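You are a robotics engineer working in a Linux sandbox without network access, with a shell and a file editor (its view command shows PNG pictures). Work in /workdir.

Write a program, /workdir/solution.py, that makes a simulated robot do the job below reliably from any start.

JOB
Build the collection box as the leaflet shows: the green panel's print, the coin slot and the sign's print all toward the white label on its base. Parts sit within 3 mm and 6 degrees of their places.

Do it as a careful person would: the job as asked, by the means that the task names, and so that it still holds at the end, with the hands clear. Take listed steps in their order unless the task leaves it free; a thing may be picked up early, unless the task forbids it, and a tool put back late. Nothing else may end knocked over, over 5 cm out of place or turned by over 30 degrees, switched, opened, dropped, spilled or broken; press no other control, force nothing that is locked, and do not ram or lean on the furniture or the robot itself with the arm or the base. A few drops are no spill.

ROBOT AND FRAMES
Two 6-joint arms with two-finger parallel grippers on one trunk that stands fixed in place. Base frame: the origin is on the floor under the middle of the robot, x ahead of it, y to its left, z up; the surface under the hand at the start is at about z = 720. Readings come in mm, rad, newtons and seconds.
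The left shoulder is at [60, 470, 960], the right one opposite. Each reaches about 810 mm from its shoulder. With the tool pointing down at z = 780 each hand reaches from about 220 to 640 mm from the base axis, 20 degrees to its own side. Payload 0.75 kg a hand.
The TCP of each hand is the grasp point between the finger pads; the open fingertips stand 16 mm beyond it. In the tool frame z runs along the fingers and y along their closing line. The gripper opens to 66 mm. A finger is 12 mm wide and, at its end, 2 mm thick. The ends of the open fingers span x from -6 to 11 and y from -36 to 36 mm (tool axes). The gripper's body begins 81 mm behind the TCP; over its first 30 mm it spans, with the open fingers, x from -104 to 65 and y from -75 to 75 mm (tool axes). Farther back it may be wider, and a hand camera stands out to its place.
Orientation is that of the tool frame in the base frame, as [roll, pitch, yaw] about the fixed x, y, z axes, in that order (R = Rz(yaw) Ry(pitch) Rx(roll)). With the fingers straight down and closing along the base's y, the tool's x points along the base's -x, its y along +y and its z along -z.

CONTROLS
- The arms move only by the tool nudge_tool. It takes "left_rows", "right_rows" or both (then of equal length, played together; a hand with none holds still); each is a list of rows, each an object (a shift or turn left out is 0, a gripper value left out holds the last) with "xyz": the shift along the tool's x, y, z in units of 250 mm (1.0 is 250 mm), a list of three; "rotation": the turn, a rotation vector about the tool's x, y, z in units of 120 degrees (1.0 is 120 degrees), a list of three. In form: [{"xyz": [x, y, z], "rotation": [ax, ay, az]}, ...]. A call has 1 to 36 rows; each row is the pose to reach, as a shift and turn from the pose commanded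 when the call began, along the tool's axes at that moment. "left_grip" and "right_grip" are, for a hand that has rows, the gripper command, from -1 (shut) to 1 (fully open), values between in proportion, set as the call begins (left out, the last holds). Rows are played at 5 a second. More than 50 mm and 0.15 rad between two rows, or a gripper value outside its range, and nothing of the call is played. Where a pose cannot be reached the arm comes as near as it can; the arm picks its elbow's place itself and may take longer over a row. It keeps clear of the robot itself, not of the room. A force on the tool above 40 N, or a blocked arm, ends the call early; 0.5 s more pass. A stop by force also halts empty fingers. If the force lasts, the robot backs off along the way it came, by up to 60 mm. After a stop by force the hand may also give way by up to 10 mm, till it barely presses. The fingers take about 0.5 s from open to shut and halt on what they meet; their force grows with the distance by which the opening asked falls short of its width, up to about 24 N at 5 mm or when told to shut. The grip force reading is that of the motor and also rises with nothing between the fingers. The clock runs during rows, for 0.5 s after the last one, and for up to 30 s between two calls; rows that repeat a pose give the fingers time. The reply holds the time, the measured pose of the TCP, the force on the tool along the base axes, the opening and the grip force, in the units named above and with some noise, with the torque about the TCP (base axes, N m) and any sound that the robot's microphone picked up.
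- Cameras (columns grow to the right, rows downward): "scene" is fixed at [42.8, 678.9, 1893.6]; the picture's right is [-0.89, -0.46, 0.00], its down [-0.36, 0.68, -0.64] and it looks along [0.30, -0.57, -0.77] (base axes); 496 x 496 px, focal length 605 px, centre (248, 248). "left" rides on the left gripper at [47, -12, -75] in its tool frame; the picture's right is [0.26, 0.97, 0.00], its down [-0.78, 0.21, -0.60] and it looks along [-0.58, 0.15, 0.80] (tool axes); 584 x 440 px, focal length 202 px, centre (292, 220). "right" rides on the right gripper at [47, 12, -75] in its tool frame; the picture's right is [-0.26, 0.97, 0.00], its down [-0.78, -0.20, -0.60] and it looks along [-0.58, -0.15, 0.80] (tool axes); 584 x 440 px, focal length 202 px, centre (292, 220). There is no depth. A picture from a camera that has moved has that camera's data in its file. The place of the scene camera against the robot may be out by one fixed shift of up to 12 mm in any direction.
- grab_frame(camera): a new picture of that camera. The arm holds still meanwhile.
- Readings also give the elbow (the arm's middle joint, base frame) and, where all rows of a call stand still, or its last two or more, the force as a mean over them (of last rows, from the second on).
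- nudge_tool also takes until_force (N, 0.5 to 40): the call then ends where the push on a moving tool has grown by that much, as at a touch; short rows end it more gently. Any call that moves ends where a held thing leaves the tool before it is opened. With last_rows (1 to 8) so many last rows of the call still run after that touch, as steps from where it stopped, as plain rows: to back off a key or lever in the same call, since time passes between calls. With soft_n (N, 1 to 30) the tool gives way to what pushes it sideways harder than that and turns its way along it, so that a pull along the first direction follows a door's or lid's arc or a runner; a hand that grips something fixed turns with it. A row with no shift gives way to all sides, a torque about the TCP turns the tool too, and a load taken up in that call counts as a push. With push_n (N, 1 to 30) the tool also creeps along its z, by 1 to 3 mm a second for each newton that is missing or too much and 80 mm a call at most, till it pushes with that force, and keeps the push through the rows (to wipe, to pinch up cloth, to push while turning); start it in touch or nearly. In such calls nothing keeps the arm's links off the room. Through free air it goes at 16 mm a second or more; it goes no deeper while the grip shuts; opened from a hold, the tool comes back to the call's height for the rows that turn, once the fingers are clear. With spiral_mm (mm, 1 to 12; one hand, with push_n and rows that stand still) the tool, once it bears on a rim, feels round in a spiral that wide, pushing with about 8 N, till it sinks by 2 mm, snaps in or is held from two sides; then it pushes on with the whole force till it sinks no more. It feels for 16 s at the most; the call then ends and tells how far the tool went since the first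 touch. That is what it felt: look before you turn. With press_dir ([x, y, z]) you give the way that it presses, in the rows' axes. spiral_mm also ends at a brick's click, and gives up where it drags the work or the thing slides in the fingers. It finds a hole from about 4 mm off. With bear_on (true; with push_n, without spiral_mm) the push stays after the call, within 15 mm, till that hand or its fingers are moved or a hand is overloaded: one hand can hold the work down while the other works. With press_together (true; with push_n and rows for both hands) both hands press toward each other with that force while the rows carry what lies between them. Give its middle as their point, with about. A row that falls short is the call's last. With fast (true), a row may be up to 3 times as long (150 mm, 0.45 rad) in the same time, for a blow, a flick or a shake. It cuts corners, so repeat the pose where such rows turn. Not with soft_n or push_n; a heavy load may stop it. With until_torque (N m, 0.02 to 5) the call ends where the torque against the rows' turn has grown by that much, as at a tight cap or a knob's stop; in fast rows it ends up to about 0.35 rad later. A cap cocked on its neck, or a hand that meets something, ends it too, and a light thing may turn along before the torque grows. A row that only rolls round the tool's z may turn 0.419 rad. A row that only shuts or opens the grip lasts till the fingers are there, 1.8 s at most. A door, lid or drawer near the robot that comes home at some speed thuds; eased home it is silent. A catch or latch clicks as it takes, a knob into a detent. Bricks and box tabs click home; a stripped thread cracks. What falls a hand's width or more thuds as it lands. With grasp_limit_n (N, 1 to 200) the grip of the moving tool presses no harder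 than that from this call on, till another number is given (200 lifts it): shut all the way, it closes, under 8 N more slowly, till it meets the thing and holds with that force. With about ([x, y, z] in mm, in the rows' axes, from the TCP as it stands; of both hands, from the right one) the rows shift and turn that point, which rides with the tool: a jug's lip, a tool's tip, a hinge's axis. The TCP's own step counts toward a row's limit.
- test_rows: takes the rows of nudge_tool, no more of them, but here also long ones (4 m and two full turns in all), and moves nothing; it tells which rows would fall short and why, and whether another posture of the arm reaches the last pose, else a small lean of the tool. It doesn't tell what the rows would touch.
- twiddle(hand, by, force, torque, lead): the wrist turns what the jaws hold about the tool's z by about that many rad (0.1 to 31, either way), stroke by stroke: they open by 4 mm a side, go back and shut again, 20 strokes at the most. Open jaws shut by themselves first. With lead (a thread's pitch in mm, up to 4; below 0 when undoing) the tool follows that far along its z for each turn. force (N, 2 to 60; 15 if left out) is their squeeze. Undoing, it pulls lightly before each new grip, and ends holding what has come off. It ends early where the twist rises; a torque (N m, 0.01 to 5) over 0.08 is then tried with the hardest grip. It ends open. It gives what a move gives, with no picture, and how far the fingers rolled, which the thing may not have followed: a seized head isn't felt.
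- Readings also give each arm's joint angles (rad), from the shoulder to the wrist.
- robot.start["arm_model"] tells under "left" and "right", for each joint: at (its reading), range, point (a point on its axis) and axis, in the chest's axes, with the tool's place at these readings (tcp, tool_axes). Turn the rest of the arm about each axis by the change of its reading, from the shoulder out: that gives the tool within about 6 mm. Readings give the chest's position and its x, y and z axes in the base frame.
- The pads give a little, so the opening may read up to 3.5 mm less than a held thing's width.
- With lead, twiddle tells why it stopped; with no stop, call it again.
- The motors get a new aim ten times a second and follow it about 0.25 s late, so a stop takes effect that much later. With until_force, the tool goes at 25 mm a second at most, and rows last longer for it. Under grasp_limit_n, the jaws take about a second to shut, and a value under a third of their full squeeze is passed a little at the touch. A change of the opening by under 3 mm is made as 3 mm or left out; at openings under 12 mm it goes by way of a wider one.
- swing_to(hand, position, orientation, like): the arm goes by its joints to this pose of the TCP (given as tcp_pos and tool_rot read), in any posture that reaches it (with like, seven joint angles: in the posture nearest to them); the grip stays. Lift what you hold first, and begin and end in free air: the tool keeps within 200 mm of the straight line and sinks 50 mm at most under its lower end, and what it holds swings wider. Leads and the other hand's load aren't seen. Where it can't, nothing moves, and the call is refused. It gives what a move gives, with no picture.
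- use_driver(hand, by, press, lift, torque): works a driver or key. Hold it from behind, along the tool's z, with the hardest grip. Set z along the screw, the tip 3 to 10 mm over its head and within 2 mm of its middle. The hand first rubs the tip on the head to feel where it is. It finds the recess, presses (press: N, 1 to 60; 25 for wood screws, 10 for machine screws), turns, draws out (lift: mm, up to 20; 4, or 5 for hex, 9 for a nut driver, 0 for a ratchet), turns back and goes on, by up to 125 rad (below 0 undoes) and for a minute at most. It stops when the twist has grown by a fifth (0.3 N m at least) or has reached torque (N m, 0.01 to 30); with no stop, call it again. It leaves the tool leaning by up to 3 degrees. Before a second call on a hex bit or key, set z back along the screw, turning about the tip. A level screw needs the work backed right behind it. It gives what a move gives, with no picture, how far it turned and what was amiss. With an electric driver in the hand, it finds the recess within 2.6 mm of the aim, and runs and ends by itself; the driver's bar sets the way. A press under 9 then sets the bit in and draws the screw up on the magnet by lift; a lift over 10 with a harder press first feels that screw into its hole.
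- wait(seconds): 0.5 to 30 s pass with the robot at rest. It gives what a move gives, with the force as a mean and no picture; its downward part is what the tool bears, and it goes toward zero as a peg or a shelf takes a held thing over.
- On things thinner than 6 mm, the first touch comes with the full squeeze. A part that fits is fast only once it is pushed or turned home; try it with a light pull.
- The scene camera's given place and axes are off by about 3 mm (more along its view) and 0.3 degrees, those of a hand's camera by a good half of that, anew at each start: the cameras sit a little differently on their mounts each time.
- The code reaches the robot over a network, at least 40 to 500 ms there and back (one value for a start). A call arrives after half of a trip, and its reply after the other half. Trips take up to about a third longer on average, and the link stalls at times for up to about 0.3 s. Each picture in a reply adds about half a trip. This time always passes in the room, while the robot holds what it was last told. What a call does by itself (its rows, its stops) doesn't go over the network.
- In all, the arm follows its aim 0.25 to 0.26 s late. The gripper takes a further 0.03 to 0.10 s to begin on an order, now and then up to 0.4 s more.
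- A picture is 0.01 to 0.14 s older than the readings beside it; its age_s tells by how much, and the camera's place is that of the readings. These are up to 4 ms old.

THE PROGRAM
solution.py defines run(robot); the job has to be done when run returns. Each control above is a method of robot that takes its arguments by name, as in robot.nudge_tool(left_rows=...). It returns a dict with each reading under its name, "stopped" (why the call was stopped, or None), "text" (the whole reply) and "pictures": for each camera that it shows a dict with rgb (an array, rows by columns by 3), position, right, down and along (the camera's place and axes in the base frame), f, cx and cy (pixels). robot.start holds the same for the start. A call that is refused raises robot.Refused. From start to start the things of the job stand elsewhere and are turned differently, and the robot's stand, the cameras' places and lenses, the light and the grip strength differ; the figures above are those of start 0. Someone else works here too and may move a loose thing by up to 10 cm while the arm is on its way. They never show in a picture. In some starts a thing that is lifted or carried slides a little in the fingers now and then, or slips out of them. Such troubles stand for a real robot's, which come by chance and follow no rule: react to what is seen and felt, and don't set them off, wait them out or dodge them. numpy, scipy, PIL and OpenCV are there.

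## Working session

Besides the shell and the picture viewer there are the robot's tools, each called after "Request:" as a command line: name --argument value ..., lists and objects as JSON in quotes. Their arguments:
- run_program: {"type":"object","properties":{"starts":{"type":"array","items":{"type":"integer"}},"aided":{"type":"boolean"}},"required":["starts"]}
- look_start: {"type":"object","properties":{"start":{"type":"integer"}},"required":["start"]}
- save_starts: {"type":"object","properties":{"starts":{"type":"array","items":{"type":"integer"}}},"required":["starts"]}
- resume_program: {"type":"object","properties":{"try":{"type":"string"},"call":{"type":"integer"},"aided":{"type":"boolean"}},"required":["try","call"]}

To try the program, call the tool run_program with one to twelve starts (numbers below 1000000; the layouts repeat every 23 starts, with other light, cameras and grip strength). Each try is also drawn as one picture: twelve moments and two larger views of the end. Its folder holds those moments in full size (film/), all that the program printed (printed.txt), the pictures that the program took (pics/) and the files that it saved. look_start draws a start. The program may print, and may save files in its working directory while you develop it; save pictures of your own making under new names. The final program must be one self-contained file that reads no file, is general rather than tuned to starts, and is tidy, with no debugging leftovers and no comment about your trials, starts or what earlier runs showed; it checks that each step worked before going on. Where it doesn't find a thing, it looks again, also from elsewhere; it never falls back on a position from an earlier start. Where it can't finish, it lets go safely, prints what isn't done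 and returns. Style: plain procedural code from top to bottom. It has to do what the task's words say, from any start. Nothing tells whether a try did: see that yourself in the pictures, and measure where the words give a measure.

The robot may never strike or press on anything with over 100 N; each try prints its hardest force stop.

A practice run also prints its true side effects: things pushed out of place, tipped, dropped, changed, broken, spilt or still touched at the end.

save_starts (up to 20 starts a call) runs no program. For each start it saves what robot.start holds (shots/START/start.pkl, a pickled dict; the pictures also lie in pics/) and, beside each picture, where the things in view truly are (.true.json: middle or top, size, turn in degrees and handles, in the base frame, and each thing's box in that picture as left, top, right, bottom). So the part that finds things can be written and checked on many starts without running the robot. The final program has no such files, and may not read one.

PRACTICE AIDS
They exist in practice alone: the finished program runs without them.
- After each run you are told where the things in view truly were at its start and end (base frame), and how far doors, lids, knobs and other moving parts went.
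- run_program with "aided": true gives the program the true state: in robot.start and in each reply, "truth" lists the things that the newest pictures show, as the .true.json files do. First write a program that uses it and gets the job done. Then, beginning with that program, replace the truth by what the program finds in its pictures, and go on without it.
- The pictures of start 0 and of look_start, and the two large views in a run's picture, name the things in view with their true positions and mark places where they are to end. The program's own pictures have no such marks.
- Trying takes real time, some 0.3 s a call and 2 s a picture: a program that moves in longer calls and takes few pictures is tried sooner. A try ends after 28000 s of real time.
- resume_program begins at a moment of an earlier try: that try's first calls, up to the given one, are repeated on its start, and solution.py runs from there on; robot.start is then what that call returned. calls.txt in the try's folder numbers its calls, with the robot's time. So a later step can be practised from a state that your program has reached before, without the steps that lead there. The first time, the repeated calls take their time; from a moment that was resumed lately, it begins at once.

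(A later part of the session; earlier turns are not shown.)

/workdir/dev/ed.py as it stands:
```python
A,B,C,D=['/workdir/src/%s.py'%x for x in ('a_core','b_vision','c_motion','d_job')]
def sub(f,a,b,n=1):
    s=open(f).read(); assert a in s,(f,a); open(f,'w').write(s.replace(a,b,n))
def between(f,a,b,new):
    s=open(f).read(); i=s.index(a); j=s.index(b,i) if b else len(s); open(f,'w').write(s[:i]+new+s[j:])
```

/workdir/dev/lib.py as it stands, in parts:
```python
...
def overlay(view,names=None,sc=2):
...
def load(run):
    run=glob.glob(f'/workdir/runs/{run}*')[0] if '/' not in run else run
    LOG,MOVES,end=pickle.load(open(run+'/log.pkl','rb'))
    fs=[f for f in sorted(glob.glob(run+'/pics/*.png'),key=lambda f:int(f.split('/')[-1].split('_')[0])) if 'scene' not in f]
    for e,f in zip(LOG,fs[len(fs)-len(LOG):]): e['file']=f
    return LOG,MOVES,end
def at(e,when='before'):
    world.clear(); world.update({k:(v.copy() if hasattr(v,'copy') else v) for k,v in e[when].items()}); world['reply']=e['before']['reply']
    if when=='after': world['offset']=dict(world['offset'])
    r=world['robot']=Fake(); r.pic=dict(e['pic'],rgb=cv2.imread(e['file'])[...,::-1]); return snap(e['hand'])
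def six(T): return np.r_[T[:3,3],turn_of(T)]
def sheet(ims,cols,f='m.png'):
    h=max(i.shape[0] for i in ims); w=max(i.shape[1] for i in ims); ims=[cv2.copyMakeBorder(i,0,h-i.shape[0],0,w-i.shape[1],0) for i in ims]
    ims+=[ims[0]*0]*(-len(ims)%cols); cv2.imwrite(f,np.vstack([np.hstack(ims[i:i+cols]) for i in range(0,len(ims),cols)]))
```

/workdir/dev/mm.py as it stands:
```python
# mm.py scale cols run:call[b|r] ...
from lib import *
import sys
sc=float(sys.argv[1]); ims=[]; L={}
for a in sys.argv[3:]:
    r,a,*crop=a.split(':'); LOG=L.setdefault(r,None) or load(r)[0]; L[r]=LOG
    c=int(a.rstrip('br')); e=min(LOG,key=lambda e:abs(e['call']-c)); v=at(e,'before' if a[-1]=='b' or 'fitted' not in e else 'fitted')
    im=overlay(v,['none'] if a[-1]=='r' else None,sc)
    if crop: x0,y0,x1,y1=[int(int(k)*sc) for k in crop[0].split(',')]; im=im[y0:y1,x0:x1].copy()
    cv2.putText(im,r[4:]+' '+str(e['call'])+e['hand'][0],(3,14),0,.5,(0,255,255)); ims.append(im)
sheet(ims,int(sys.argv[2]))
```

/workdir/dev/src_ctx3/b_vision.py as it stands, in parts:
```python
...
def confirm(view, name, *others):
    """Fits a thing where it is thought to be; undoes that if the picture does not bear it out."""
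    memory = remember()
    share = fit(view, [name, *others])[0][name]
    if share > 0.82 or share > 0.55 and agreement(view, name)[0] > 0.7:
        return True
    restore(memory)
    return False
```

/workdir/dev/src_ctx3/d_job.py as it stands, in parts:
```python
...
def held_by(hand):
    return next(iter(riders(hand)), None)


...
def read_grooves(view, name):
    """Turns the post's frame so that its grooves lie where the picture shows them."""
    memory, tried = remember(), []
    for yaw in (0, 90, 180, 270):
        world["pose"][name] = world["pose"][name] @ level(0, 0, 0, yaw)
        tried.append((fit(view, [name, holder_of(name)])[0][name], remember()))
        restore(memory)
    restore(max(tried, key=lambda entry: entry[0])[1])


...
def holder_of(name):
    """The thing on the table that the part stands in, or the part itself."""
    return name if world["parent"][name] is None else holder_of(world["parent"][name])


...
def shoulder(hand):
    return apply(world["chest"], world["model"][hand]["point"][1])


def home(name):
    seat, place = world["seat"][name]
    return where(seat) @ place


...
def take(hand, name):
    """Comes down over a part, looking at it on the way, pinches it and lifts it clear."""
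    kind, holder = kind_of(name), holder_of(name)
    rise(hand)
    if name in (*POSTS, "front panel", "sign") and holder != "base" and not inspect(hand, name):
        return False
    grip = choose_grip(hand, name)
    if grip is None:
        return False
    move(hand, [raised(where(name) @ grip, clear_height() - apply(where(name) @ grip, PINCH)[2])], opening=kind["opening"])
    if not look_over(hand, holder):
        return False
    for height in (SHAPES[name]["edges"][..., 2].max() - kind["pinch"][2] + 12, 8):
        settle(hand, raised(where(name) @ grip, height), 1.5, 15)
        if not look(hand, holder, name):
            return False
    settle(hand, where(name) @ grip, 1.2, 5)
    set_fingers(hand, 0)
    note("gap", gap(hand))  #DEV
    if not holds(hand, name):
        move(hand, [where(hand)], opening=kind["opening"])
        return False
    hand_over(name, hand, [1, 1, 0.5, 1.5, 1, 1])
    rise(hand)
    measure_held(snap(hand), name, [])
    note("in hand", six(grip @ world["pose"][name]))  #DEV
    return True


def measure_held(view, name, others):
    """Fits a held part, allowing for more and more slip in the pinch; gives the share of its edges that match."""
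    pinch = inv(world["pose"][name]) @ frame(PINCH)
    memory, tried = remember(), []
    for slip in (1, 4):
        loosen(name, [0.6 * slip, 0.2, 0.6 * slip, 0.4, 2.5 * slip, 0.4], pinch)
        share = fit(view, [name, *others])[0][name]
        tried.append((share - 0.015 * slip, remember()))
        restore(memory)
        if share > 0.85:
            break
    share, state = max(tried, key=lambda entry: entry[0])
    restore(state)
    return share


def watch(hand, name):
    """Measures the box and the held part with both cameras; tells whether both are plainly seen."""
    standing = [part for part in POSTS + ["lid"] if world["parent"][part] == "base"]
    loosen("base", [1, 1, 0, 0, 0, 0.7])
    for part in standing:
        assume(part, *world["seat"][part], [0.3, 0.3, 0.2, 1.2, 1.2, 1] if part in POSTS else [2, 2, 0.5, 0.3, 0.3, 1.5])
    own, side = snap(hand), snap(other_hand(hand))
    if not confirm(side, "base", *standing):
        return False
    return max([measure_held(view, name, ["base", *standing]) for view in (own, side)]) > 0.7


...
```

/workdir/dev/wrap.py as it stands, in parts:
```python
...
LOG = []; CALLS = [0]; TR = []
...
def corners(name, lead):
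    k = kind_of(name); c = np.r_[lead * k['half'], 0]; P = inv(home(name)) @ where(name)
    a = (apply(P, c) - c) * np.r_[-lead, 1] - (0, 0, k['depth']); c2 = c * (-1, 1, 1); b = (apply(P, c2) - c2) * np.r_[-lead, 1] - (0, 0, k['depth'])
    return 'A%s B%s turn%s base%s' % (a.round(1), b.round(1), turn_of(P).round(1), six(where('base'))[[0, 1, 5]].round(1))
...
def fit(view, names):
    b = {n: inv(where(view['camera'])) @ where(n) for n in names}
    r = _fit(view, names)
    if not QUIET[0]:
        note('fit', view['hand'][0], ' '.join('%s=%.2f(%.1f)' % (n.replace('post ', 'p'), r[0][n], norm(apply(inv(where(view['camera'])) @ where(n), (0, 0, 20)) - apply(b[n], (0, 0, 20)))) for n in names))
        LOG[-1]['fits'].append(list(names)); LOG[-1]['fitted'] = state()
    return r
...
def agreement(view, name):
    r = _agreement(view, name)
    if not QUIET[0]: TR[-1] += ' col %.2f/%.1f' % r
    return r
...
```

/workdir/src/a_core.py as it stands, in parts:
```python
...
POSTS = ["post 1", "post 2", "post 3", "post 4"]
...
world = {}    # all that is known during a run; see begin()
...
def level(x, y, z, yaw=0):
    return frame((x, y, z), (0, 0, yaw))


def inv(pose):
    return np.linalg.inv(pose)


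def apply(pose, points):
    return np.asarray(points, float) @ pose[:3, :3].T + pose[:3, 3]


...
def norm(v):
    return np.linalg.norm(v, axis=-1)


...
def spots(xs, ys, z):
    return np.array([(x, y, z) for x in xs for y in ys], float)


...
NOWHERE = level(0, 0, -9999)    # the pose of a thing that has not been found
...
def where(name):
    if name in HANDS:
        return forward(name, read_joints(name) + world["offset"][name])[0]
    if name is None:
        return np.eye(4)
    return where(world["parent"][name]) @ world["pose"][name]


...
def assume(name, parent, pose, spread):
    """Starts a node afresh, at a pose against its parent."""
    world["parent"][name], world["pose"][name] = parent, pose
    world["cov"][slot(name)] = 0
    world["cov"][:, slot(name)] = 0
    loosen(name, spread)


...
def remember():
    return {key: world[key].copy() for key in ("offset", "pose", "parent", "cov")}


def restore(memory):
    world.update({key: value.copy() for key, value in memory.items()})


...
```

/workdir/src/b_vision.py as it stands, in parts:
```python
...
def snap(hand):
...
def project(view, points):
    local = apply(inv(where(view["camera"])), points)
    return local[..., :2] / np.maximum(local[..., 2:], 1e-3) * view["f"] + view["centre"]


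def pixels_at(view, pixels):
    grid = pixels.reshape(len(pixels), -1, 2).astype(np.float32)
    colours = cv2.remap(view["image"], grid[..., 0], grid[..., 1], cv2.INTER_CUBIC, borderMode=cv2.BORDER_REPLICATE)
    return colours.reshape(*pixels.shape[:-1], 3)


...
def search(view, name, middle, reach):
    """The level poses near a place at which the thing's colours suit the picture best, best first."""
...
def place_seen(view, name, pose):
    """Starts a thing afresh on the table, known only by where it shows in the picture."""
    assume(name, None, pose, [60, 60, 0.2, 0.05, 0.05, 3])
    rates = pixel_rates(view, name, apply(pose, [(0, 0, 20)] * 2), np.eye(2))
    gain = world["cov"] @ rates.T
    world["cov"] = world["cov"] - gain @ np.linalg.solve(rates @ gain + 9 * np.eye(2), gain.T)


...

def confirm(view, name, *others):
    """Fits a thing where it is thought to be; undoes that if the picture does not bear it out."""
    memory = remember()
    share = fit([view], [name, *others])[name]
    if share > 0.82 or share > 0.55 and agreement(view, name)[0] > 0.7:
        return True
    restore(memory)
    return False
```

```bash
cd /workdir/dev && python3 - <<'E'
from ed import *
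between(B,'def confirm(',None,'''def confirm(view, name, *others):
    """Fits a thing where it is thought to be; undoes that if the picture does not bear it out."""
    memory = remember()
    share = fit([view], [name, *others])["all"]
    if share > 0.8 or share > 0.6 and agreement(view, name)[0] > 0.65:
        return True
    restore(memory)
    return False
''')
sub(D,'fit(view, [name, holder_of(name)])[0][name]','fit([view], [name, holder_of(name)])[name]')
sub(D,'def measure_held(view, name','def measure_held(views, name')
sub(D,'share = fit(view, [name, *others])[0][name]','share = fit(views, [name, *others])[name]')
sub(D,'measure_held(snap(hand), name, [])','measure_held([snap(hand)], name, [])')
sub(D,'''    return max([measure_held(view, name, ["base", *standing]) for view in (own, side)]) > 0.7''','''    return measure_held([own, side], name, ["base", *standing]) > 0.55''')
E
cat > t16.py <<'E'
# replays the watches of a run with the present code
from lib import *
import sys
exec(open('wrap.py').read().split('def corners')[1].join(['def corners','']).split('class Proxy')[0])
def note(*a): pass
run=sys.argv[1]; LOG=load(run)[0]; lo,hi=map(int,sys.argv[2:4])
tr={int(l.split()[0]):l.strip() for l in open(glob.glob('/workdir/runs/%s*'%run)[0]+'/trace.txt') if 'stroke' in l}
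for a,b in zip(LOG,LOG[1:]):
    if b['call']==a['call']+1 and a['hand']!=b['hand'] and lo<=a['call']<=hi and a['hand'] in a['before']['parent'].values() and b['call'] in tr:
        side=at(b); own=at(a); name=held_by(a['hand'])
        if name is None: continue
        st=[p for p in POSTS+['lid'] if world['parent'][p]=='base']
        ok=confirm(side,'base',*st); t=time.time(); s=measure_held([own,side],name,['base',*st])
        lead=np.sign(apply(inv(home(name)),shoulder(a['hand']))[:2])
        print(b['call'],name[:6],ok,'%.2f'%s,corners(name,lead).split('base')[0],'  OLD',tr[b['call']].split(') A')[1].split('base')[0])
E
python3 t16.py 016_start12 0 999; python3 t16.py 016_start16 0 999; python3 t16.py 016_start11 0 999
```

```text
61 post 1 True 0.76 A[-0.1  0.3 -7.7] B[-0.1  0.4 -6.9] turn[-3.6  2.3  0.5]    OLD [  3.4   0.4 -10.1] B[ 3.1  0.4 -6.5] turn[-3.6 10.4  0.2] 
64 post 1 True 0.78 A[-2.1  1.1 -8.2] B[-2.1  1.  -9.7] turn[ 1.2 -4.6 -0.4]    OLD [-1.1  0.6 -8.3] B[-1.2  0.4 -9.5] turn[ 1.4 -3.6 -0.4] 
88 post 1 True 0.76 A[ 0.2  0.8 -5.4] B[ 0.2  0.6 -4.1] turn[-4.4  3.6 -0.7]    OLD [-0.  -0.1 -4.9] B[-0.1 -0.4 -3.7] turn[-3.3  3.4 -0.9] 
91 post 1 True 0.79 A[  0.    0.7 -16.7] B[  0.    0.7 -16.7] turn[-0.9 -0.1 -0.2]    OLD [  0.    0.4 -16.5] B[  0.    0.3 -16.5] turn[-0.2 -0.2 -0.1] 
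127 post 2 True 0.83 A[ 0.1  0.6 -4.6] B[ 0.1  0.3 -3.1] turn[-3.6 -4.4  0.8]    OLD [ 0.1  0.8 -4.6] B[ 0.   0.5 -3.1] turn[-3.9 -4.4  0.8] 
130 post 2 True 0.80 A[ -0.4  -0.1 -16.2] B[ -0.4  -0.1 -16.3] turn[0.6 0.2 0.1]    OLD [ -0.4  -0.1 -16.3] B[ -0.4  -0.  -16.3] turn[ 0.5 -0.1 -0.2] 
182 post 3 True 0.74 A[ 0.7 -0.2 -3.2] B[ 0.6  0.4 -1.9] turn[ 3.1  3.6 -1.9]    OLD [ 0.7 -0.2 -3.1] B[ 0.6  0.4 -1.8] turn[ 3.   3.6 -2. ] 
60 post 1 True 0.82 A[ 0.7  0.  -9.3] B[ 0.7  0.2 -8.1] turn[-3.2  3.4  0.6]    OLD [ 0.7  0.1 -9.2] B[ 0.7  0.3 -8. ] turn[-3.9  3.5  0.6] 
63 post 1 True 0.86 A[  0.4  -0.  -15.4] B[  0.4   0.  -15.4] turn[0.7 0.  0.2]    OLD [  0.3   1.1 -15.7] B[  0.3   1.1 -15.7] turn[-0.9  0.   0.2] 
99 post 2 True 0.86 A[-0.4 -0.2 -6.8] B[-0.5  0.1 -5.5] turn[ 3.9  3.5 -0.7]    OLD [-1.1 -0.3 -6.6] B[-1.1 -0.2 -5.5] turn[ 3.8  3.2 -0.6] 
102 post 2 True 0.88 A[ -0.7  -0.6 -16.9] B[ -0.7  -0.6 -17.3] turn[ 0.1 -1.   0.1]    OLD [  0.2  -0.6 -17.3] B[  0.2  -0.6 -17.2] turn[0.1 0.2 0.2] 
139 post 3 True 0.88 A[ 0.2 -0.  -3. ] B[ 0.1 -0.2 -1.5] turn[-3.9 -4.3  0.2]    OLD [ 0.2  0.1 -3.2] B[ 0.1 -0.  -1.7] turn[-4.4 -4.3  0.2] 
155 post 3 True 0.86 A[ 0.3  0.9 -4.1] B[ 0.2  0.5 -2.8] turn[-3.9 -3.6  1.1]    OLD [ 0.3  2.4 -4.4] B[ 0.3  2.  -3.1] turn[-5.6 -3.8  0.9] 
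169 post 3 True 0.86 A[ 0.3  0.5 -4.3] B[ 0.3  0.3 -3. ] turn[-4.4 -3.7  0.6]    OLD [ 0.3 -1.4 -4.4] B[ 0.2 -1.7 -3.1] turn[-3.7 -3.9  0.8] 
172 post 3 True 0.91 A[  0.    0.5 -16.6] B[  0.    0.5 -16.6] turn[-0.8  0.1 -0. ]    OLD [ -0.    5.7 -18.2] B[ -0.    5.5 -18.2] turn[-4.8 -0.1  0.6] 
208 post 4 True 0.80 A[-1.3  0.2 -5.5] B[-1.4  0.1 -3.6] turn[ 4.1 -5.5  0.1]    OLD [-1.4  0.2 -5.6] B[-1.5  0.1 -3.5] turn[ 4.2 -5.9  0. ] 
211 post 4 True 0.82 A[ -0.6   0.1 -16.5] B[ -0.6   0.2 -16.5] turn[0.2 0.2 0.3]    OLD [ -1.1   0.  -16.4] B[ -1.1   0.3 -16.7] turn[0.3 0.7 0.7] 
248 back p True 0.87 A[-0.2 -0.9 -5. ] B[-0.6 -1.7  3.8] turn[7.  6.  0.2]    OLD [ 0.2 -1.5 -5. ] B[-0.3 -2.1  4. ] turn[6.8 6.1 0. ] 
251 back p True 0.88 A[ -0.7  -0.5 -10. ] B[-0.8 -0.9 -6.6] turn[3.5 2.3 0.2]    OLD [-2.7 -0.8 -8.6] B[-2.7 -1.1 -7.7] turn[3.5 0.6 0.2] 
266 back p True 0.90 A[ 1.6 -2.8 -5.3] B[ 1.2 -3.5  3. ] turn[6.3 5.6 0.2]    OLD [ 1.5 -3.4 -5.2] B[ 1.1 -3.8  2.9] turn[ 6.   5.5 -0. ] 
269 back p True 0.90 A[ 4.3 -1.7 -6.5] B[ 4.  -2.5  1.2] turn[3.4 5.2 0.4]    OLD [ 3.7 -1.9 -6. ] B[ 3.4 -2.6  0.4] turn[3.4 4.3 0.3] 
286 back p True 0.89 A[-1.8 -1.1 -5.6] B[-2.1 -0.9  1.6] turn[ 6.4  4.9 -0.4]    OLD [-1.3 -1.5 -5.8] B[-1.7 -1.2  1.8] turn[ 6.3  5.2 -0.5] 
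289 back p True 0.89 A[ -4.1  -1.1 -11.4] B[-4.1 -1.2 -8.5] turn[3.3 1.9 0. ]    OLD [ -4.9  -1.3 -10.4] B[-4.9 -1.2 -9.1] turn[ 3.3  0.9 -0.1] 
292 back p True 0.85 A[  -0.     0.2 -100.6] B[ -0.1   0.5 -97.9] turn[-0.7  1.8 -0.2]    OLD [   0.3    0.2 -100.9] B[  0.2   0.6 -97.6] turn[-0.6  2.2 -0.3] 
330 first  True 0.86 A[ 0.6 -2.1 -6. ] B[ 0.2 -2.6  2. ] turn[ 6.5 -5.4 -0. ]    OLD [ 0.1 -2.1 -5.9] B[-0.2 -2.9  1.8] turn[ 6.4 -5.2 -0.2] 
333 first  True 0.84 A[ -3.7  -0.8 -12.1] B[-3.9  0.8 -7.9] turn[ 2.7 -2.8  1.1]    OLD [ -3.4  -0.6 -12.2] B[-3.5  0.6 -8. ] turn[ 2.9 -2.8  0.9] 
336 first  True 0.85 A[ -0.7  -0.9 -99.9] B[  -0.7   -1.  -100.3] turn[-0.2  0.2 -0.1]    OLD [  -0.4   -0.9 -100.5] B[  -0.4   -1.1 -100.1] turn[-0.2 -0.2 -0.1] 
372 second True 0.90 A[ 2.4 -2.  -7.3] B[ 1.6 -1.9  3.7] turn[ 5.6 -7.4  0.4]    OLD [ 2.5 -2.1 -7.5] B[ 1.7 -2.2  4.2] turn[ 5.6 -7.9  0.3] 
375 second True 0.88 A[ -4.1  -0.7 -10.8] B[-4.2 -0.  -7.9] turn[ 2.9 -2.   0.5]    OLD [ -4.6  -1.  -10.5] B[-4.6 -0.2 -8.8] turn[ 3.  -1.1  0.6] 
378 second True 0.86 A[   0.4    0.4 -100.2] B[  0.3   0.6 -98.7] turn[-0.3 -1.   0.1]    OLD [   0.2    0.4 -100.1] B[  0.2   0.6 -98.9] turn[-0.3 -0.8  0.1] 
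425 front  True 0.73 A[ 2.7 -3.  -5.7] B[ 1.9 -3.1  5.6] turn[ 6.3  7.6 -0.3]    OLD [ 2.3 -2.9 -6. ] B[ 1.5 -3.1  5.6] turn[ 6.   7.8 -0.2] 
```

```bash
cd /workdir/dev && cat > t17.py <<'E'
from lib import *
import sys
def cands(view,name,middle,reach):
    memory,out=remember(),[]
    for suits,pose in search(view,name,middle,reach):
        place_seen(view,name,pose); sh=fit([view],[name])[name]; c,cov=agreement(view,name)
        out.append((c*sh*min(1,.4+cov),suits,sh,c,cov,*six(where(name))[[0,1,5]])); restore(memory)
    return np.array(sorted(out,reverse=True))
for a in sys.argv[1:]:
    run,name,calls=a.split(':'); LOG=load(run)[0]
    for c in calls.split(','):
        e=min(LOG,key=lambda e:abs(e['call']-int(c))); v=at(e); assume(name,None,NOWHERE,np.zeros(6))
        print(run,name,c); print(cands(v,name,(470,where(e['hand'])[1,3]),300)[:3])
E
python3 t17.py "016_start22:sign block:2,4,8" "016_start12:panel block:5,7,11" "016_start11:base:2,4,6"; python3 mm.py 5 2 016_start22:4r:240,150,360,250 016_start22:8r:400,90,520,190
```

```text
016_start22 sign block 2
[[  0.24   0.49   0.7    0.34   1.   686.31 139.35  89.83]
 [  0.22   0.49   0.66   0.33   1.   689.48 135.56 -90.18]
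 [  0.13   0.51   0.71   0.45   0.   592.01 348.67 101.28]]
016_start22 sign block 4
[[  0.38   0.74   0.5    0.76   1.   607.46 328.89 -47.85]
 [  0.33   0.81   0.78   0.43   1.   611.33 317.06 -79.15]
 [  0.33   0.81   0.78   0.42   1.   611.32 314.93 101.61]]
016_start22 sign block 8
[[   0.31    0.8     0.52    0.59    1.    603.69  328.97  102.52]
 [   0.31    0.8     0.52    0.59    1.    603.1   328.85  -77.49]
 [   0.29    0.74    0.38    0.75    1.    605.03  325.27 -112.93]]
016_start12 panel block 5
[[   0.64    0.76    0.82    0.87    0.5   585.56 -299.82  -85.7 ]
 [   0.17    0.6     0.6     0.29    0.74  623.43 -225.97    3.83]
 [   0.17    0.61    0.54    0.32    0.83  604.65 -233.91    1.79]]
016_start12 panel block 7
[[   0.64    0.69    0.92    0.77    0.5   580.56 -318.53  -87.46]
 [   0.19    0.56    0.42    0.44    0.92  519.24 -335.3  -140.4 ]
 [   0.13    0.56    0.24    0.61    0.44  514.14 -173.88   79.2 ]]
016_start12 panel block 11
[[   0.78    0.89    0.92    0.85    1.    579.4  -297.84  -86.73]
 [   0.25    0.55    0.59    0.42    0.96  613.32 -216.03    2.47]
 [   0.21    0.56    0.59    0.36    0.62  510.32 -272.49 -158.17]]
016_start11 base 2
[[   0.55    0.79    0.95    0.97    0.2   405.65  -69.74 -106.55]
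 [   0.4     0.77    0.88    0.45    0.71  406.59  -67.43   75.02]
 [   0.39    0.75    0.54    0.72    0.67  406.14 -107.98   -9.3 ]]
016_start11 base 4
[[   0.3     0.75    0.52    0.58    1.    467.74  141.66 -168.04]
 [   0.3     0.72    0.57    0.52    1.    473.97  147.57  -76.42]
 [   0.2     0.72    0.4     0.51    1.    471.79  125.32   10.13]]
016_start11 base 6
[[   0.87    1.      0.9     0.97    0.82  410.87  -62.48 -105.67]
 [   0.38    0.76    0.63    0.6     0.96  473.66  117.39   10.41]
 [   0.35    0.74    0.64    0.55    0.96  474.33  115.9   -79.86]]
```

View /workdir/dev/m.png

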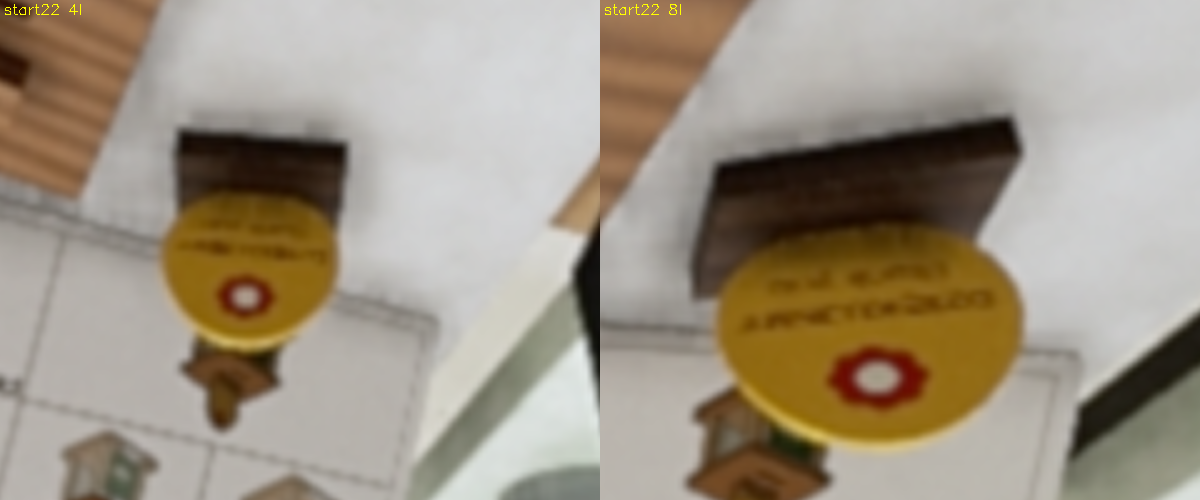

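```bash
cd /workdir/dev && sed -n '/print sign/,$p' ../runs/015_start0/trace.txt | head -30 | cut -c1-150; python3 - <<'E'
from lib import *
ims=[]
for run,c in (('016_start22',8),):
    LOG=load(run)[0]; e=min(LOG,key=lambda e:abs(e['call']-c)); v=at(e)
    place_seen(v,'sign block',level(603,328,720,-77)); print(fit([v],['sign block','sign']),six(where('sign block')),six(world['pose']['sign']))
    ims.append(overlay(v,['sign block','sign'],4)[80*4:200*4,380*4:530*4])
for run,c in (('015',562),('015',565),('015',568),('015',571),('016_start9',521),('016_start9',522)):
    LOG=load(run)[0]; e=min(LOG,key=lambda e:abs(e['call']-c)); v=at(e,'fitted' if 'fitted' in e else 'before')
    print(e['call'],fit([v],['sign block','sign']),six(world['pose']['sign']))
    p=project(v,apply(where('sign'),(0,0,55))).astype(int)*3; im=overlay(v,['sign block','sign'],3); x=max(0,p[0]-300); y=max(0,p[1]-260); ims.append(im[y:y+480,x:x+600])
sheet(ims[:6],3)
E
```

```text
563   898 print sign 0.30 650
563   898 sign grip [-11.03   0.    80.11 173.87  -0.    46.59] [0.12, 0.05, 0.03, 0.56]
565   903 fit l sign block=0.83(3.5)
568   907 fit l sign block=0.89(1.4) sign=0.90(1.1)
570   910 fit l sign block=0.89(0.9) sign=0.94(0.9)
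572   914 gap 3.00
575   919 fit l sign=0.93(0.9)
575   919 in hand [ 1.12 -0.31  0.47  0.65 -0.64 -0.35]
576   919 fit r base=0.90(0.1)
581   935 fit r base=0.88(0.1) p1=0.00(0.2) p2=0.00(0.1) p3=0.56(0.2) p4=0.62(0.3) lid=0.82(1.7)
581   935 fit l sign=0.90(2.1) base=0.00(5.0) p1=0.00(4.9) p2=0.00(4.9) p3=0.00(5.0) p4=0.00(5.0) lid=0.89(4.6)
581   935 fit r sign=0.86(2.1) base=0.88(0.1) p1=0.00(0.2) p2=0.00(0.1) p3=0.56(0.2) p4=0.62(0.1) lid=0.81(0.9)
585   940 fit r base=0.90(0.0) p1=0.00(0.1) p2=0.00(0.0) p3=0.62(0.1) p4=0.65(0.1) lid=0.85(1.6)
585   940 fit l sign=0.92(3.8) base=0.00(0.7) p1=0.00(0.6) p2=0.00(0.7) p3=0.00(0.8) p4=0.00(0.9) lid=0.89(0.8)
585   940 fit r sign=0.89(3.8) base=0.90(0.0) p1=0.00(0.0) p2=0.00(0.0) p3=0.62(0.0) p4=0.62(0.0) lid=0.84(0.3)
589   946 hover [-1.  1.] A[ 5.   2.8 -0. ] B[4.7 2.5 4.3] turn[-6.3 -6.8 -0. ] base[392.5 -92.3 -54.2]
592   949 fit r base=0.90(0.2) p1=0.00(0.2) p2=0.00(0.2) p3=0.56(0.3) p4=0.67(0.2) lid=0.86(0.9)
592   949 fit l sign=0.89(2.1) base=0.00(0.6) p1=0.00(0.5) p2=0.00(0.7) p3=0.00(0.6) p4=0.00(0.7) lid=0.89(0.7)
592   949 fit r sign=0.91(2.6) base=0.90(0.0) p1=0.00(0.0) p2=0.00(0.0) p3=0.56(0.0) p4=0.61(0.1) lid=0.88(0.2)
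592   949    stroke (1, (5, -7), -3, 1) A[ 3.8 -1.5 -3.7] B[ 3.7 -1.5 -0.1] turn[-6.6 -5.7 -0.3] base[392.5 -92.6 -54.2]
595   954 fit r base=0.89(0.6) p1=0.00(0.8) p2=0.17(1.1) p3=0.56(0.6) p4=0.70(1.1) lid=0.86(2.3)
595   954 fit l sign=0.87(1.0) base=0.00(1.1) p1=0.00(1.0) p2=0.00(1.2) p3=0.00(1.0) p4=0.00(1.3) lid=0.91(1.0)
595   954 fit r sign=0.87(1.2) base=0.89(0.0) p1=0.00(0.0) p2=0.17(0.2) p3=0.56(0.1) p4=0.68(0.2) lid=0.88(0.3)
595   954    stroke (1, (-3, 0), -7, 1) A[-0.6 -0.5 -7.7] B[-0.9 -0.7 -3.1] turn[-5.5 -7.3 -0.1] base[392.4 -92.2 -54.1]
598   961 fit r base=0.90(0.3) p1=0.00(0.5) p2=0.00(0.5) p3=0.56(0.2) p4=0.65(0.2) lid=0.76(0.6)
598   961 fit l sign=0.91(1.9) base=0.00(0.8) p1=0.00(0.9) p2=0.00(0.9) p3=0.00(0.8) p4=0.00(0.8) lid=0.90(0.9)
598   961 fit r sign=0.89(3.3) base=0.90(0.0) p1=0.00(0.1) p2=0.00(0.0) p3=0.56(0.0) p4=0.65(0.0) lid=0.77(0.6)
598   961    stroke (2.5, 0, -13, 0) A[ -3.   -0.9 -14.1] B[ -3.   -1.  -14.9] turn[0.3 1.2 0.1] base[392.8 -92.6 -54.3]
603   970 fit l base=0.00(1.0) lid=0.92(1.0) sign=0.86(3.0)
604   970 fit r base=0.90(0.6) lid=0.76(0.8) sign=0.89(1.9)
{'all': np.float64(0.8607594936708861), 'sign block': np.float64(0.7777777777777778), 'sign': np.float64(0.8461538461538461)} [620.03 334.72 719.99  -0.    -0.   -78.13] [ 0.25 -0.55  4.9   3.95 -0.04 -0.83]
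562 {'all': np.float64(0.8787878787878788), 'sign block': np.float64(0.76), 'sign': np.float64(0.9074074074074074)} [ 0.02  1.17  4.84 -2.15  0.01  0.03]
565 {'all': np.float64(0.92), 'sign block': np.float64(0.8611111111111112), 'sign': np.float64(0.8636363636363636)} [  -0.28   -0.68    4.99    0.07   -5.46 -179.75]
568 {'all': np.float64(0.9339622641509434), 'sign block': np.float64(0.8837209302325582), 'sign': np.float64(0.8970588235294118)} [ -0.21  -0.67   4.82  -0.07   5.66 179.79]
570 {'all': np.float64(0.9615384615384616), 'sign block': np.float64(0.8936170212765957), 'sign': np.float64(0.9431818181818182)} [ -0.32  -0.61   4.66  -0.12   5.38 179.79]
521 {'all': np.float64(0.8484848484848485), 'sign block': np.float64(0.7346938775510204), 'sign': np.float64(0.8727272727272727)} [-0.58 -0.44  4.91  5.28 -0.15 -0.25]
522 {'all': np.float64(0.8333333333333334), 'sign block': np.float64(0.7142857142857143), 'sign': np.float64(0.8653846153846154)} [-0.6  -0.42  4.91  5.29 -0.15 -0.28]
```

View /workdir/dev/m.png

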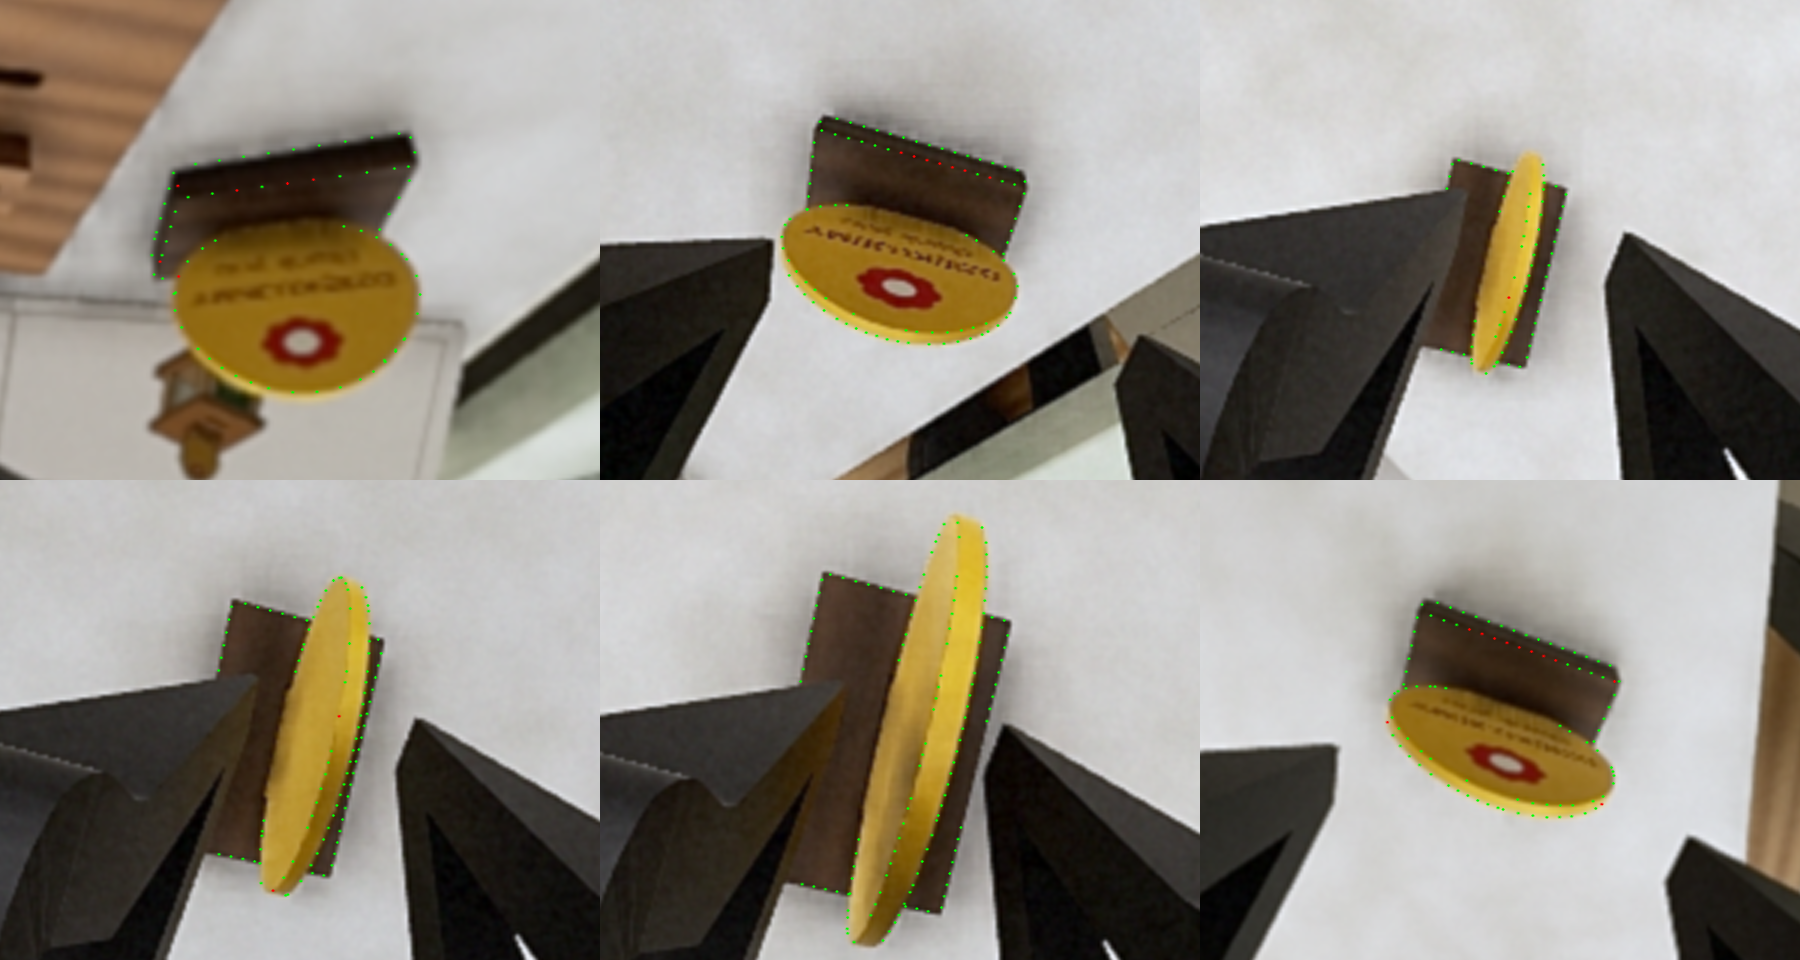

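```bash
cd /workdir; sed -n '/lid grip/,/print sign/p' runs/016_start9/trace.txt | grep -v ' fit ' | cut -c1-160; sed -n '/lid grip/,$p' runs/015_start0/trace.txt | grep -v ' fit ' | cut -c1-160; grep -h ' left \[' runs/01[56]*/trace.txt | awk '{$1="";$2="";print}' | tr '\n' ';'; echo; ls runs/015_start0; cat runs/015_start0/printed.txt
```

```text
433   714 lid grip [-11.03   3.8   37.11 173.87  -0.    46.59] [0.27, 0.2, 0.02, 0.56]
448   737 gap 21.60
451   742 in hand [ 0.76 -0.06  0.91  0.37 -0.25 -0.11]
463   758 hover [-1. -1.] A[-2.5 -2.3  0.8] B[-2.6 -2.5  5. ] turn[ 2.1 -2.1 -0.1] base[ 364.5  -83.5 -125. ]
466   760    stroke (0, -3, -3, 1) A[-3.5 -3.3 -4.7] B[-3.6 -2.7 -0.2] turn[ 1.6 -2.2  0.3] base[ 364.7  -83.5 -125. ]
469   765    stroke (0.5, 7, -3.5, 1) A[3.7 6.8 0.2] B[3.7 6.7 3.1] turn[ 1.8 -1.4 -0.1] base[ 365.1  -84.  -125.1]
484   795 hover [-1. -1.] A[-2.   2.8 10.2] B[-2.3  8.3 15.4] turn[ 5.4 -2.4  2.8] base[ 365.4  -83.7 -125. ]
487   797    stroke (0, -3, -3, 1) A[-2.2  1.7 -0.7] B[-2.4  6.9  2.8] turn[ 4.4 -1.6  2.6] base[ 365.5  -83.8 -125.1]
502   817 hover [-1. -1.] A[-2.9 -2.3 -3.9] B[-2.9 -1.4  0.1] turn[ 2.1 -2.   0.5] base[ 365.7  -83.7 -125.1]
505   819    stroke (0, -3, -3, 1) A[-3.  -2.2 -6.8] B[-3.  -0.2 -2.8] turn[ 2. -2.  1.] base[ 365.7  -83.6 -125.1]
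508   824    stroke (0.5, 7, -3.5, 1) A[ 3.2  5.4 -7.2] B[ 3.2  5.6 -3.8] turn[ 1.7 -1.7  0.1] base[ 365.8  -84.2 -125.1]
511   829    stroke (2.5, 0, -9, 0) A[-0.2  0.3 -8.3] B[-0.2  2.1 -8.9] turn[0.2 0.3 0.9] base[ 365.7  -84.3 -125.2]
517   837 left [-0.45  0.42  0.7 ] [0.07 0.2  0.16]
522   845 print sign 0.34 650
512   824 lid grip [ -2.75   3.8   41.15   0.   158.     0.  ] [0.45, 0.33, 0.3, 0.69]
527   849 gap 21.80
530   854 in hand [-0.21  0.99  0.97  0.11 -0.04 -0.24]
544   873 hover [-1.  1.] A[-2.7 -3.   3.6] B[-2.8 -3.1  7.6] turn[-2. -2.  0.] base[390.9 -91.6 -54.1]
547   875    stroke (0, -3, -3, 1) A[-2.9 -3.2 -3.3] B[-2.9 -3.6  0.6] turn[-1.7 -2.   0.2] base[391.  -91.8 -54.2]
550   879    stroke (0.5, 7, -3.5, 1) A[ 5.1  1.1 -4.5] B[ 5.   0.4 -0.3] turn[-1.6 -2.1  0.3] base[391.  -91.7 -54.1]
553   884    stroke (2.5, 0, -8, 0) A[ 0.8 -1.3 -9.4] B[ 0.8 -1.6 -8.9] turn[ 0.1 -0.3  0.2] base[391.  -91.9 -54. ]
559   892 left [ 0.65  0.46 -1.38] [0.16 0.18 0.06]
563   898 print sign 0.30 650
563   898 sign grip [-11.03   0.    80.11 173.87  -0.    46.59] [0.12, 0.05, 0.03, 0.56]
572   914 gap 3.00
575   919 in hand [ 1.12 -0.31  0.47  0.65 -0.64 -0.35]
589   946 hover [-1.  1.] A[ 5.   2.8 -0. ] B[4.7 2.5 4.3] turn[-6.3 -6.8 -0. ] base[392.5 -92.3 -54.2]
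592   949    stroke (1, (5, -7), -3, 1) A[ 3.8 -1.5 -3.7] B[ 3.7 -1.5 -0.1] turn[-6.6 -5.7 -0.3] base[392.5 -92.6 -54.2]
595   954    stroke (1, (-3, 0), -7, 1) A[-0.6 -0.5 -7.7] B[-0.9 -0.7 -3.1] turn[-5.5 -7.3 -0.1] base[392.4 -92.2 -54.1]
598   961    stroke (2.5, 0, -13, 0) A[ -3.   -0.9 -14.1] B[ -3.   -1.  -14.9] turn[0.3 1.2 0.1] base[392.8 -92.6 -54.3]
604   970 left [-0.26  0.48 -1.26] [0.66 0.16 0.63]
606   981 END cpu 55.77 {'left': array([ 0.4, -1. ,  1.1, -0.4, -1.4, -3.9]), 'right': array([-1. ,  0.1, -0.5,  2.2,  2. , -1. ])}
  left [-0.24 0.06 0.11] [ 0.13 0.05 -0.03];  left [-0.01 -0.23 0.4 ] [-0.19 0.05 -0.21];  left [-0.53 -0.04 -0.11] [0.14 0.32 0.62];  left [-0.77 0.23 0.49] [ 0.56 0.05 -0.91];  left [-0. 0.48 1.25] [ 0.44 -0.04 0.22];  left [ 0.02 -1.15 -1.14] [-0.14 -0.79 -0.28];  left [0. 0.5 2.01] [ 0.37 -0.06 -0.38];  left [ 0. -0.09 -2.29] [ 0.16 0.08 -0.03];  left [ 0.65 0.46 -1.38] [0.16 0.18 0.06];  left [-0.26 0.48 -1.26] [0.66 0.16 0.63];  left [-0.94 0.07 0.4 ] [-0.13 0.36 -0.58];  left [ 0.33 -0.86 -0.9 ] [0.18 0.01 0.21];  left [-0.37 -0.4 0.91] [-0.45 -0.4 1.05];  left [-1. 0.34 -0.78] [ 0.67 -0.01 -0.37];  left [-0. -0.25 1.92] [-0.22 -0.38 -0.06];  left [ 0. -0.16 0.91] [ 0.43 -0.02 -0.11];  left [0.01 0.35 0.39] [ 0.65 -0.46 0.29];  left [-0.04 0.04 1.14] [0.39 0.04 0.41];  left [-0.15 -0.91 1.26] [-0.17 0.14 -0.77];  left [-0.24 -0.27 -0.28] [-0.46 -0. 0.15];  left [-0.6 -0.36 0.45] [ 0.16 0.53 -0.59];  left [-0.52 -0.36 1.32] [ 0.37 0.07 -0.25];  left [-0.26 0.26 0.47] [ 0.19 -0.24 -0.65];  left [-0. 0.79 1.62] [ 0.74 -0.04 -0.22];  left [0.02 1.88 1.14] [ 1.21 -0.88 -0.68];  left [ 0. -0.29 -1.77] [ 0.51 0.39 -0.28];  left [ 0.01 -0.57 0.71] [-0.11 -0.38 0.05];  left [-0.37 0.03 -0.97] [0.1 0.01 0.07];  left [ 0.16 0.16 -0.19] [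 0.46 -0.03 -0.16];  left [-0.61 0.22 -0.25] [ 0.28 -0.04 -0.31];  left [-0.25 0.24 -0.1 ] [ 0.34 -0.11 0.52];  left [ 0.42 -0.09 2.08] [-0.21 0.5 0.39];  left [-0. -0.26 0.11] [ 0.26 -0.22 0.61];  left [-0. -0.06 1.61] [0.38 0.17 0.19];  left [-0. 0.05 0.89] [ 0.14 -0.1 -0.03];  left [-0.45 0.42 0.7 ] [0.07 0.2 0.16];
calls.txt
film
film.png
log.pkl
pics
printed.txt
solution.py
trace.txt
The collection box is built.
```

```bash
cd /workdir && for f in runs/01[56]*/trace.txt; do echo $f; grep -E 'drag|hover' $f | head -3 | cut -c1-130; done; for f in runs/01[56]*/trace.txt; do grep -B4 -E 'post . grip' $f | grep -oE ' p[1-4]=[0-9.]+' | awk -F= '{a[NR%4]=$2; if(NR%4==0){n=asort(a,b); printf "%.2f/%.2f ", b[4], b[3]}}' 2>/dev/null || true; echo; done; python3 - <<'E'
import glob,re
for f in sorted(glob.glob('/workdir/runs/01[56]*/trace.txt')):
    L=open(f).read().split('\n'); o=[]
    for i,l in enumerate(L):
        if re.search('post . grip',l):
            v=sorted(float(re.search(r'p\d=([\d.]+)',x).group(1)) for x in L[i-4:i]); o.append('%.2f/%.2f'%(v[3],v[2]))
    print(f.split('/')[-2],*o)
E
```

```text
runs/015_start0/trace.txt
  5    11 drag right [385.   -80.   720.     0.     0.   -52.79] [ 45.3 -65.2  32.  180.   -0.    0. ]
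 60   115 hover [1. 1.] A[3.9 1.3 3.9] B[3.8 1.3 5.7] turn[-5.1  5.1  0. ] base[393.9 -85.6 -54.2]
104   185 hover [-1.  1.] A[3.9 1.8 2.8] B[3.9 1.7 4.6] turn[-4.9 -5.2  0. ] base[389.8 -86.9 -53.4]
runs/016_start11/trace.txt
  9    17 drag right [ 365.    -50.    720.      0.      0.   -106.24] [ 45.3 -65.2  32.  180.   -0.    0. ]
 57    96 hover [1. 1.] A[3.1 2.7 2.9] B[3.  2.5 4.6] turn[-5.   4.9 -0.3] base[ 372.   -55.7 -106.1]
 96   162 hover [ 1. -1.] A[2.6 1.9 2.6] B[2.5 1.8 4.4] turn[4.9 5.1 0.1] base[ 366.1  -58.8 -106.9]
runs/016_start12/trace.txt
 11    20 drag right [365.   -50.   720.     0.     0.   -98.01] [  65.2   -52.3    31.26 -120.95 -120.95  -12.71]
 58    88 hover [1. 1.] A[2.2 1.6 2.6] B[2.1 1.5 4.4] turn[-4.8  5.   0. ] base[373.9 -52.1 -98.5]
runs/016_start16/trace.txt
  5    12 drag right [385.   -90.   720.     0.     0.   -54.14] [ 45.3 -65.2  32.  180.   -0.    0. ]
 24    50 drag right [365.   -60.   720.     0.     0.   -55.28] [ -65.2   -45.3    32.    127.28 -127.28    0.  ]
 85   152 hover [1. 1.] A[3.8 3.6 2.4] B[3.7 3.5 4.2] turn[-5.2  5.3  0.1] base[372.2 -70.5 -57. ]
runs/016_start22/trace.txt
runs/016_start4/trace.txt
  5    10 drag right [365.   -50.   720.     0.     0.   -77.34] [ 50.7 -65.2  32.    0.  180.    0. ]
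 23    44 drag right [365.   -50.   720.     0.     0.   -76.58] [ 50.7 -65.2  32.    0.  180.    0. ]
 78   137 hover [1. 1.] A[3.2 2.3 3.2] B[3.1 2.3 5. ] turn[-5.   5.1  0.1] base[371.4 -50.9 -76.4]
runs/016_start9/trace.txt
  5    10 drag right [ 365.    -70.    720.      0.      0.   -123.63] [ 65.2  -50.7   32.   127.28 127.28   0.  ]
 61   110 hover [1. 1.] A[ 1.8 -0.9  0.8] B[ 1.7 -1.   2.5] turn[-4.5  4.9 -0.1] base[ 372.5  -69.5 -123.3]
105   184 hover [1. 1.] A[3.2 2.3 3.5] B[3.1 2.2 5.3] turn[-4.9  5.1  0. ] base[ 371.   -68.4 -123.4]
0.93/0.76 0.91/0.80 0.87/0.71 0.87/0.78 
0.92/0.77 0.91/0.78 0.93/0.83 0.94/0.78 
0.93/0.82 
0.85/0.74 0.89/0.83 0.91/0.78 0.91/0.81 

0.85/0.80 0.88/0.79 0.92/0.83 0.88/0.74 
0.92/0.86 0.93/0.83 0.94/0.82 0.88/0.77 
015_start0 0.93/0.76 0.91/0.80 0.87/0.71 0.87/0.78
016_start11 0.92/0.77 0.91/0.78 0.93/0.83 0.94/0.78
016_start12 0.93/0.82
016_start16 0.85/0.74 0.89/0.83 0.91/0.78 0.91/0.81
016_start22
016_start4 0.85/0.80 0.88/0.79 0.92/0.83 0.88/0.74
016_start9 0.92/0.86 0.93/0.83 0.94/0.82 0.88/0.77
```

```bash
cd /workdir/dev && cat > t18.py <<'E'
from lib import *
import sys
ims=[]
for run in sys.argv[1:]:
    LOG=load(run)[0]
    for e in LOG:
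        if len(e['fits'])==4 and e['fits'][0][-1]=='post block':
            name=e['fits'][0][0]; v=at(e); read_grooves(v,name)
            P=where(name); top=np.median(pixels_at(v,project(v,apply(P,spots((-3,0,3),(-3,0,3),116)))),axis=0)
            notch=np.vstack([spots((6.5,7.5,8.5),(-3.2,-1.8),116),spots((-3.2,-1.8),(6.5,7.5,8.5),116)])
            sc=[norm(np.log((pixels_at(v,project(v,apply(P@level(0,0,0,y),notch))).clip(0)+10)/(top+10))).mean() for y in (0,90,180,270)]
            print(run,name,np.array(sc))
            p=project(v,apply(P,(0,0,116))).astype(int); ims.append(cv2.resize(v['image'][max(0,p[1]-35):p[1]+35,p[0]-35:p[0]+35,::-1].clip(0,255).astype(np.uint8),None,fx=3,fy=3))
sheet(ims,8)
E
python3 t18.py 015 016_start4 016_start9 016_start11 016_start16
```

```text
015 post 1 [3.17 0.22 0.27 0.29]
015 post 2 [3.21 0.22 0.22 0.22]
015 post 3 [3.51 0.11 0.15 0.11]
015 post 4 [2.2  0.2  0.18 0.11]
016_start4 post 1 [2.83 0.22 0.21 0.23]
016_start4 post 2 [3.11 0.25 0.2  0.2 ]
016_start4 post 3 [3.28 0.16 0.14 0.12]
016_start4 post 4 [2.07 0.2  0.13 0.14]
016_start9 post 1 [3.23 0.16 0.2  0.22]
016_start9 post 2 [3.13 0.22 0.23 0.23]
016_start9 post 3 [3.64 0.14 0.14 0.1 ]
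016_start9 post 4 [2.31 0.22 0.15 0.1 ]
016_start11 post 1 [3.29 0.18 0.26 0.27]
016_start11 post 2 [3.34 0.26 0.26 0.3 ]
016_start11 post 3 [3.75 0.08 0.16 0.07]
016_start11 post 4 [2.36 0.19 0.17 0.09]
016_start16 post 1 [1.92 0.17 0.21 0.19]
016_start16 post 1 [2.13 0.11 0.16 0.18]
016_start16 post 2 [2.2  0.29 0.23 0.3 ]
016_start16 post 3 [2.68 0.11 0.09 0.08]
```

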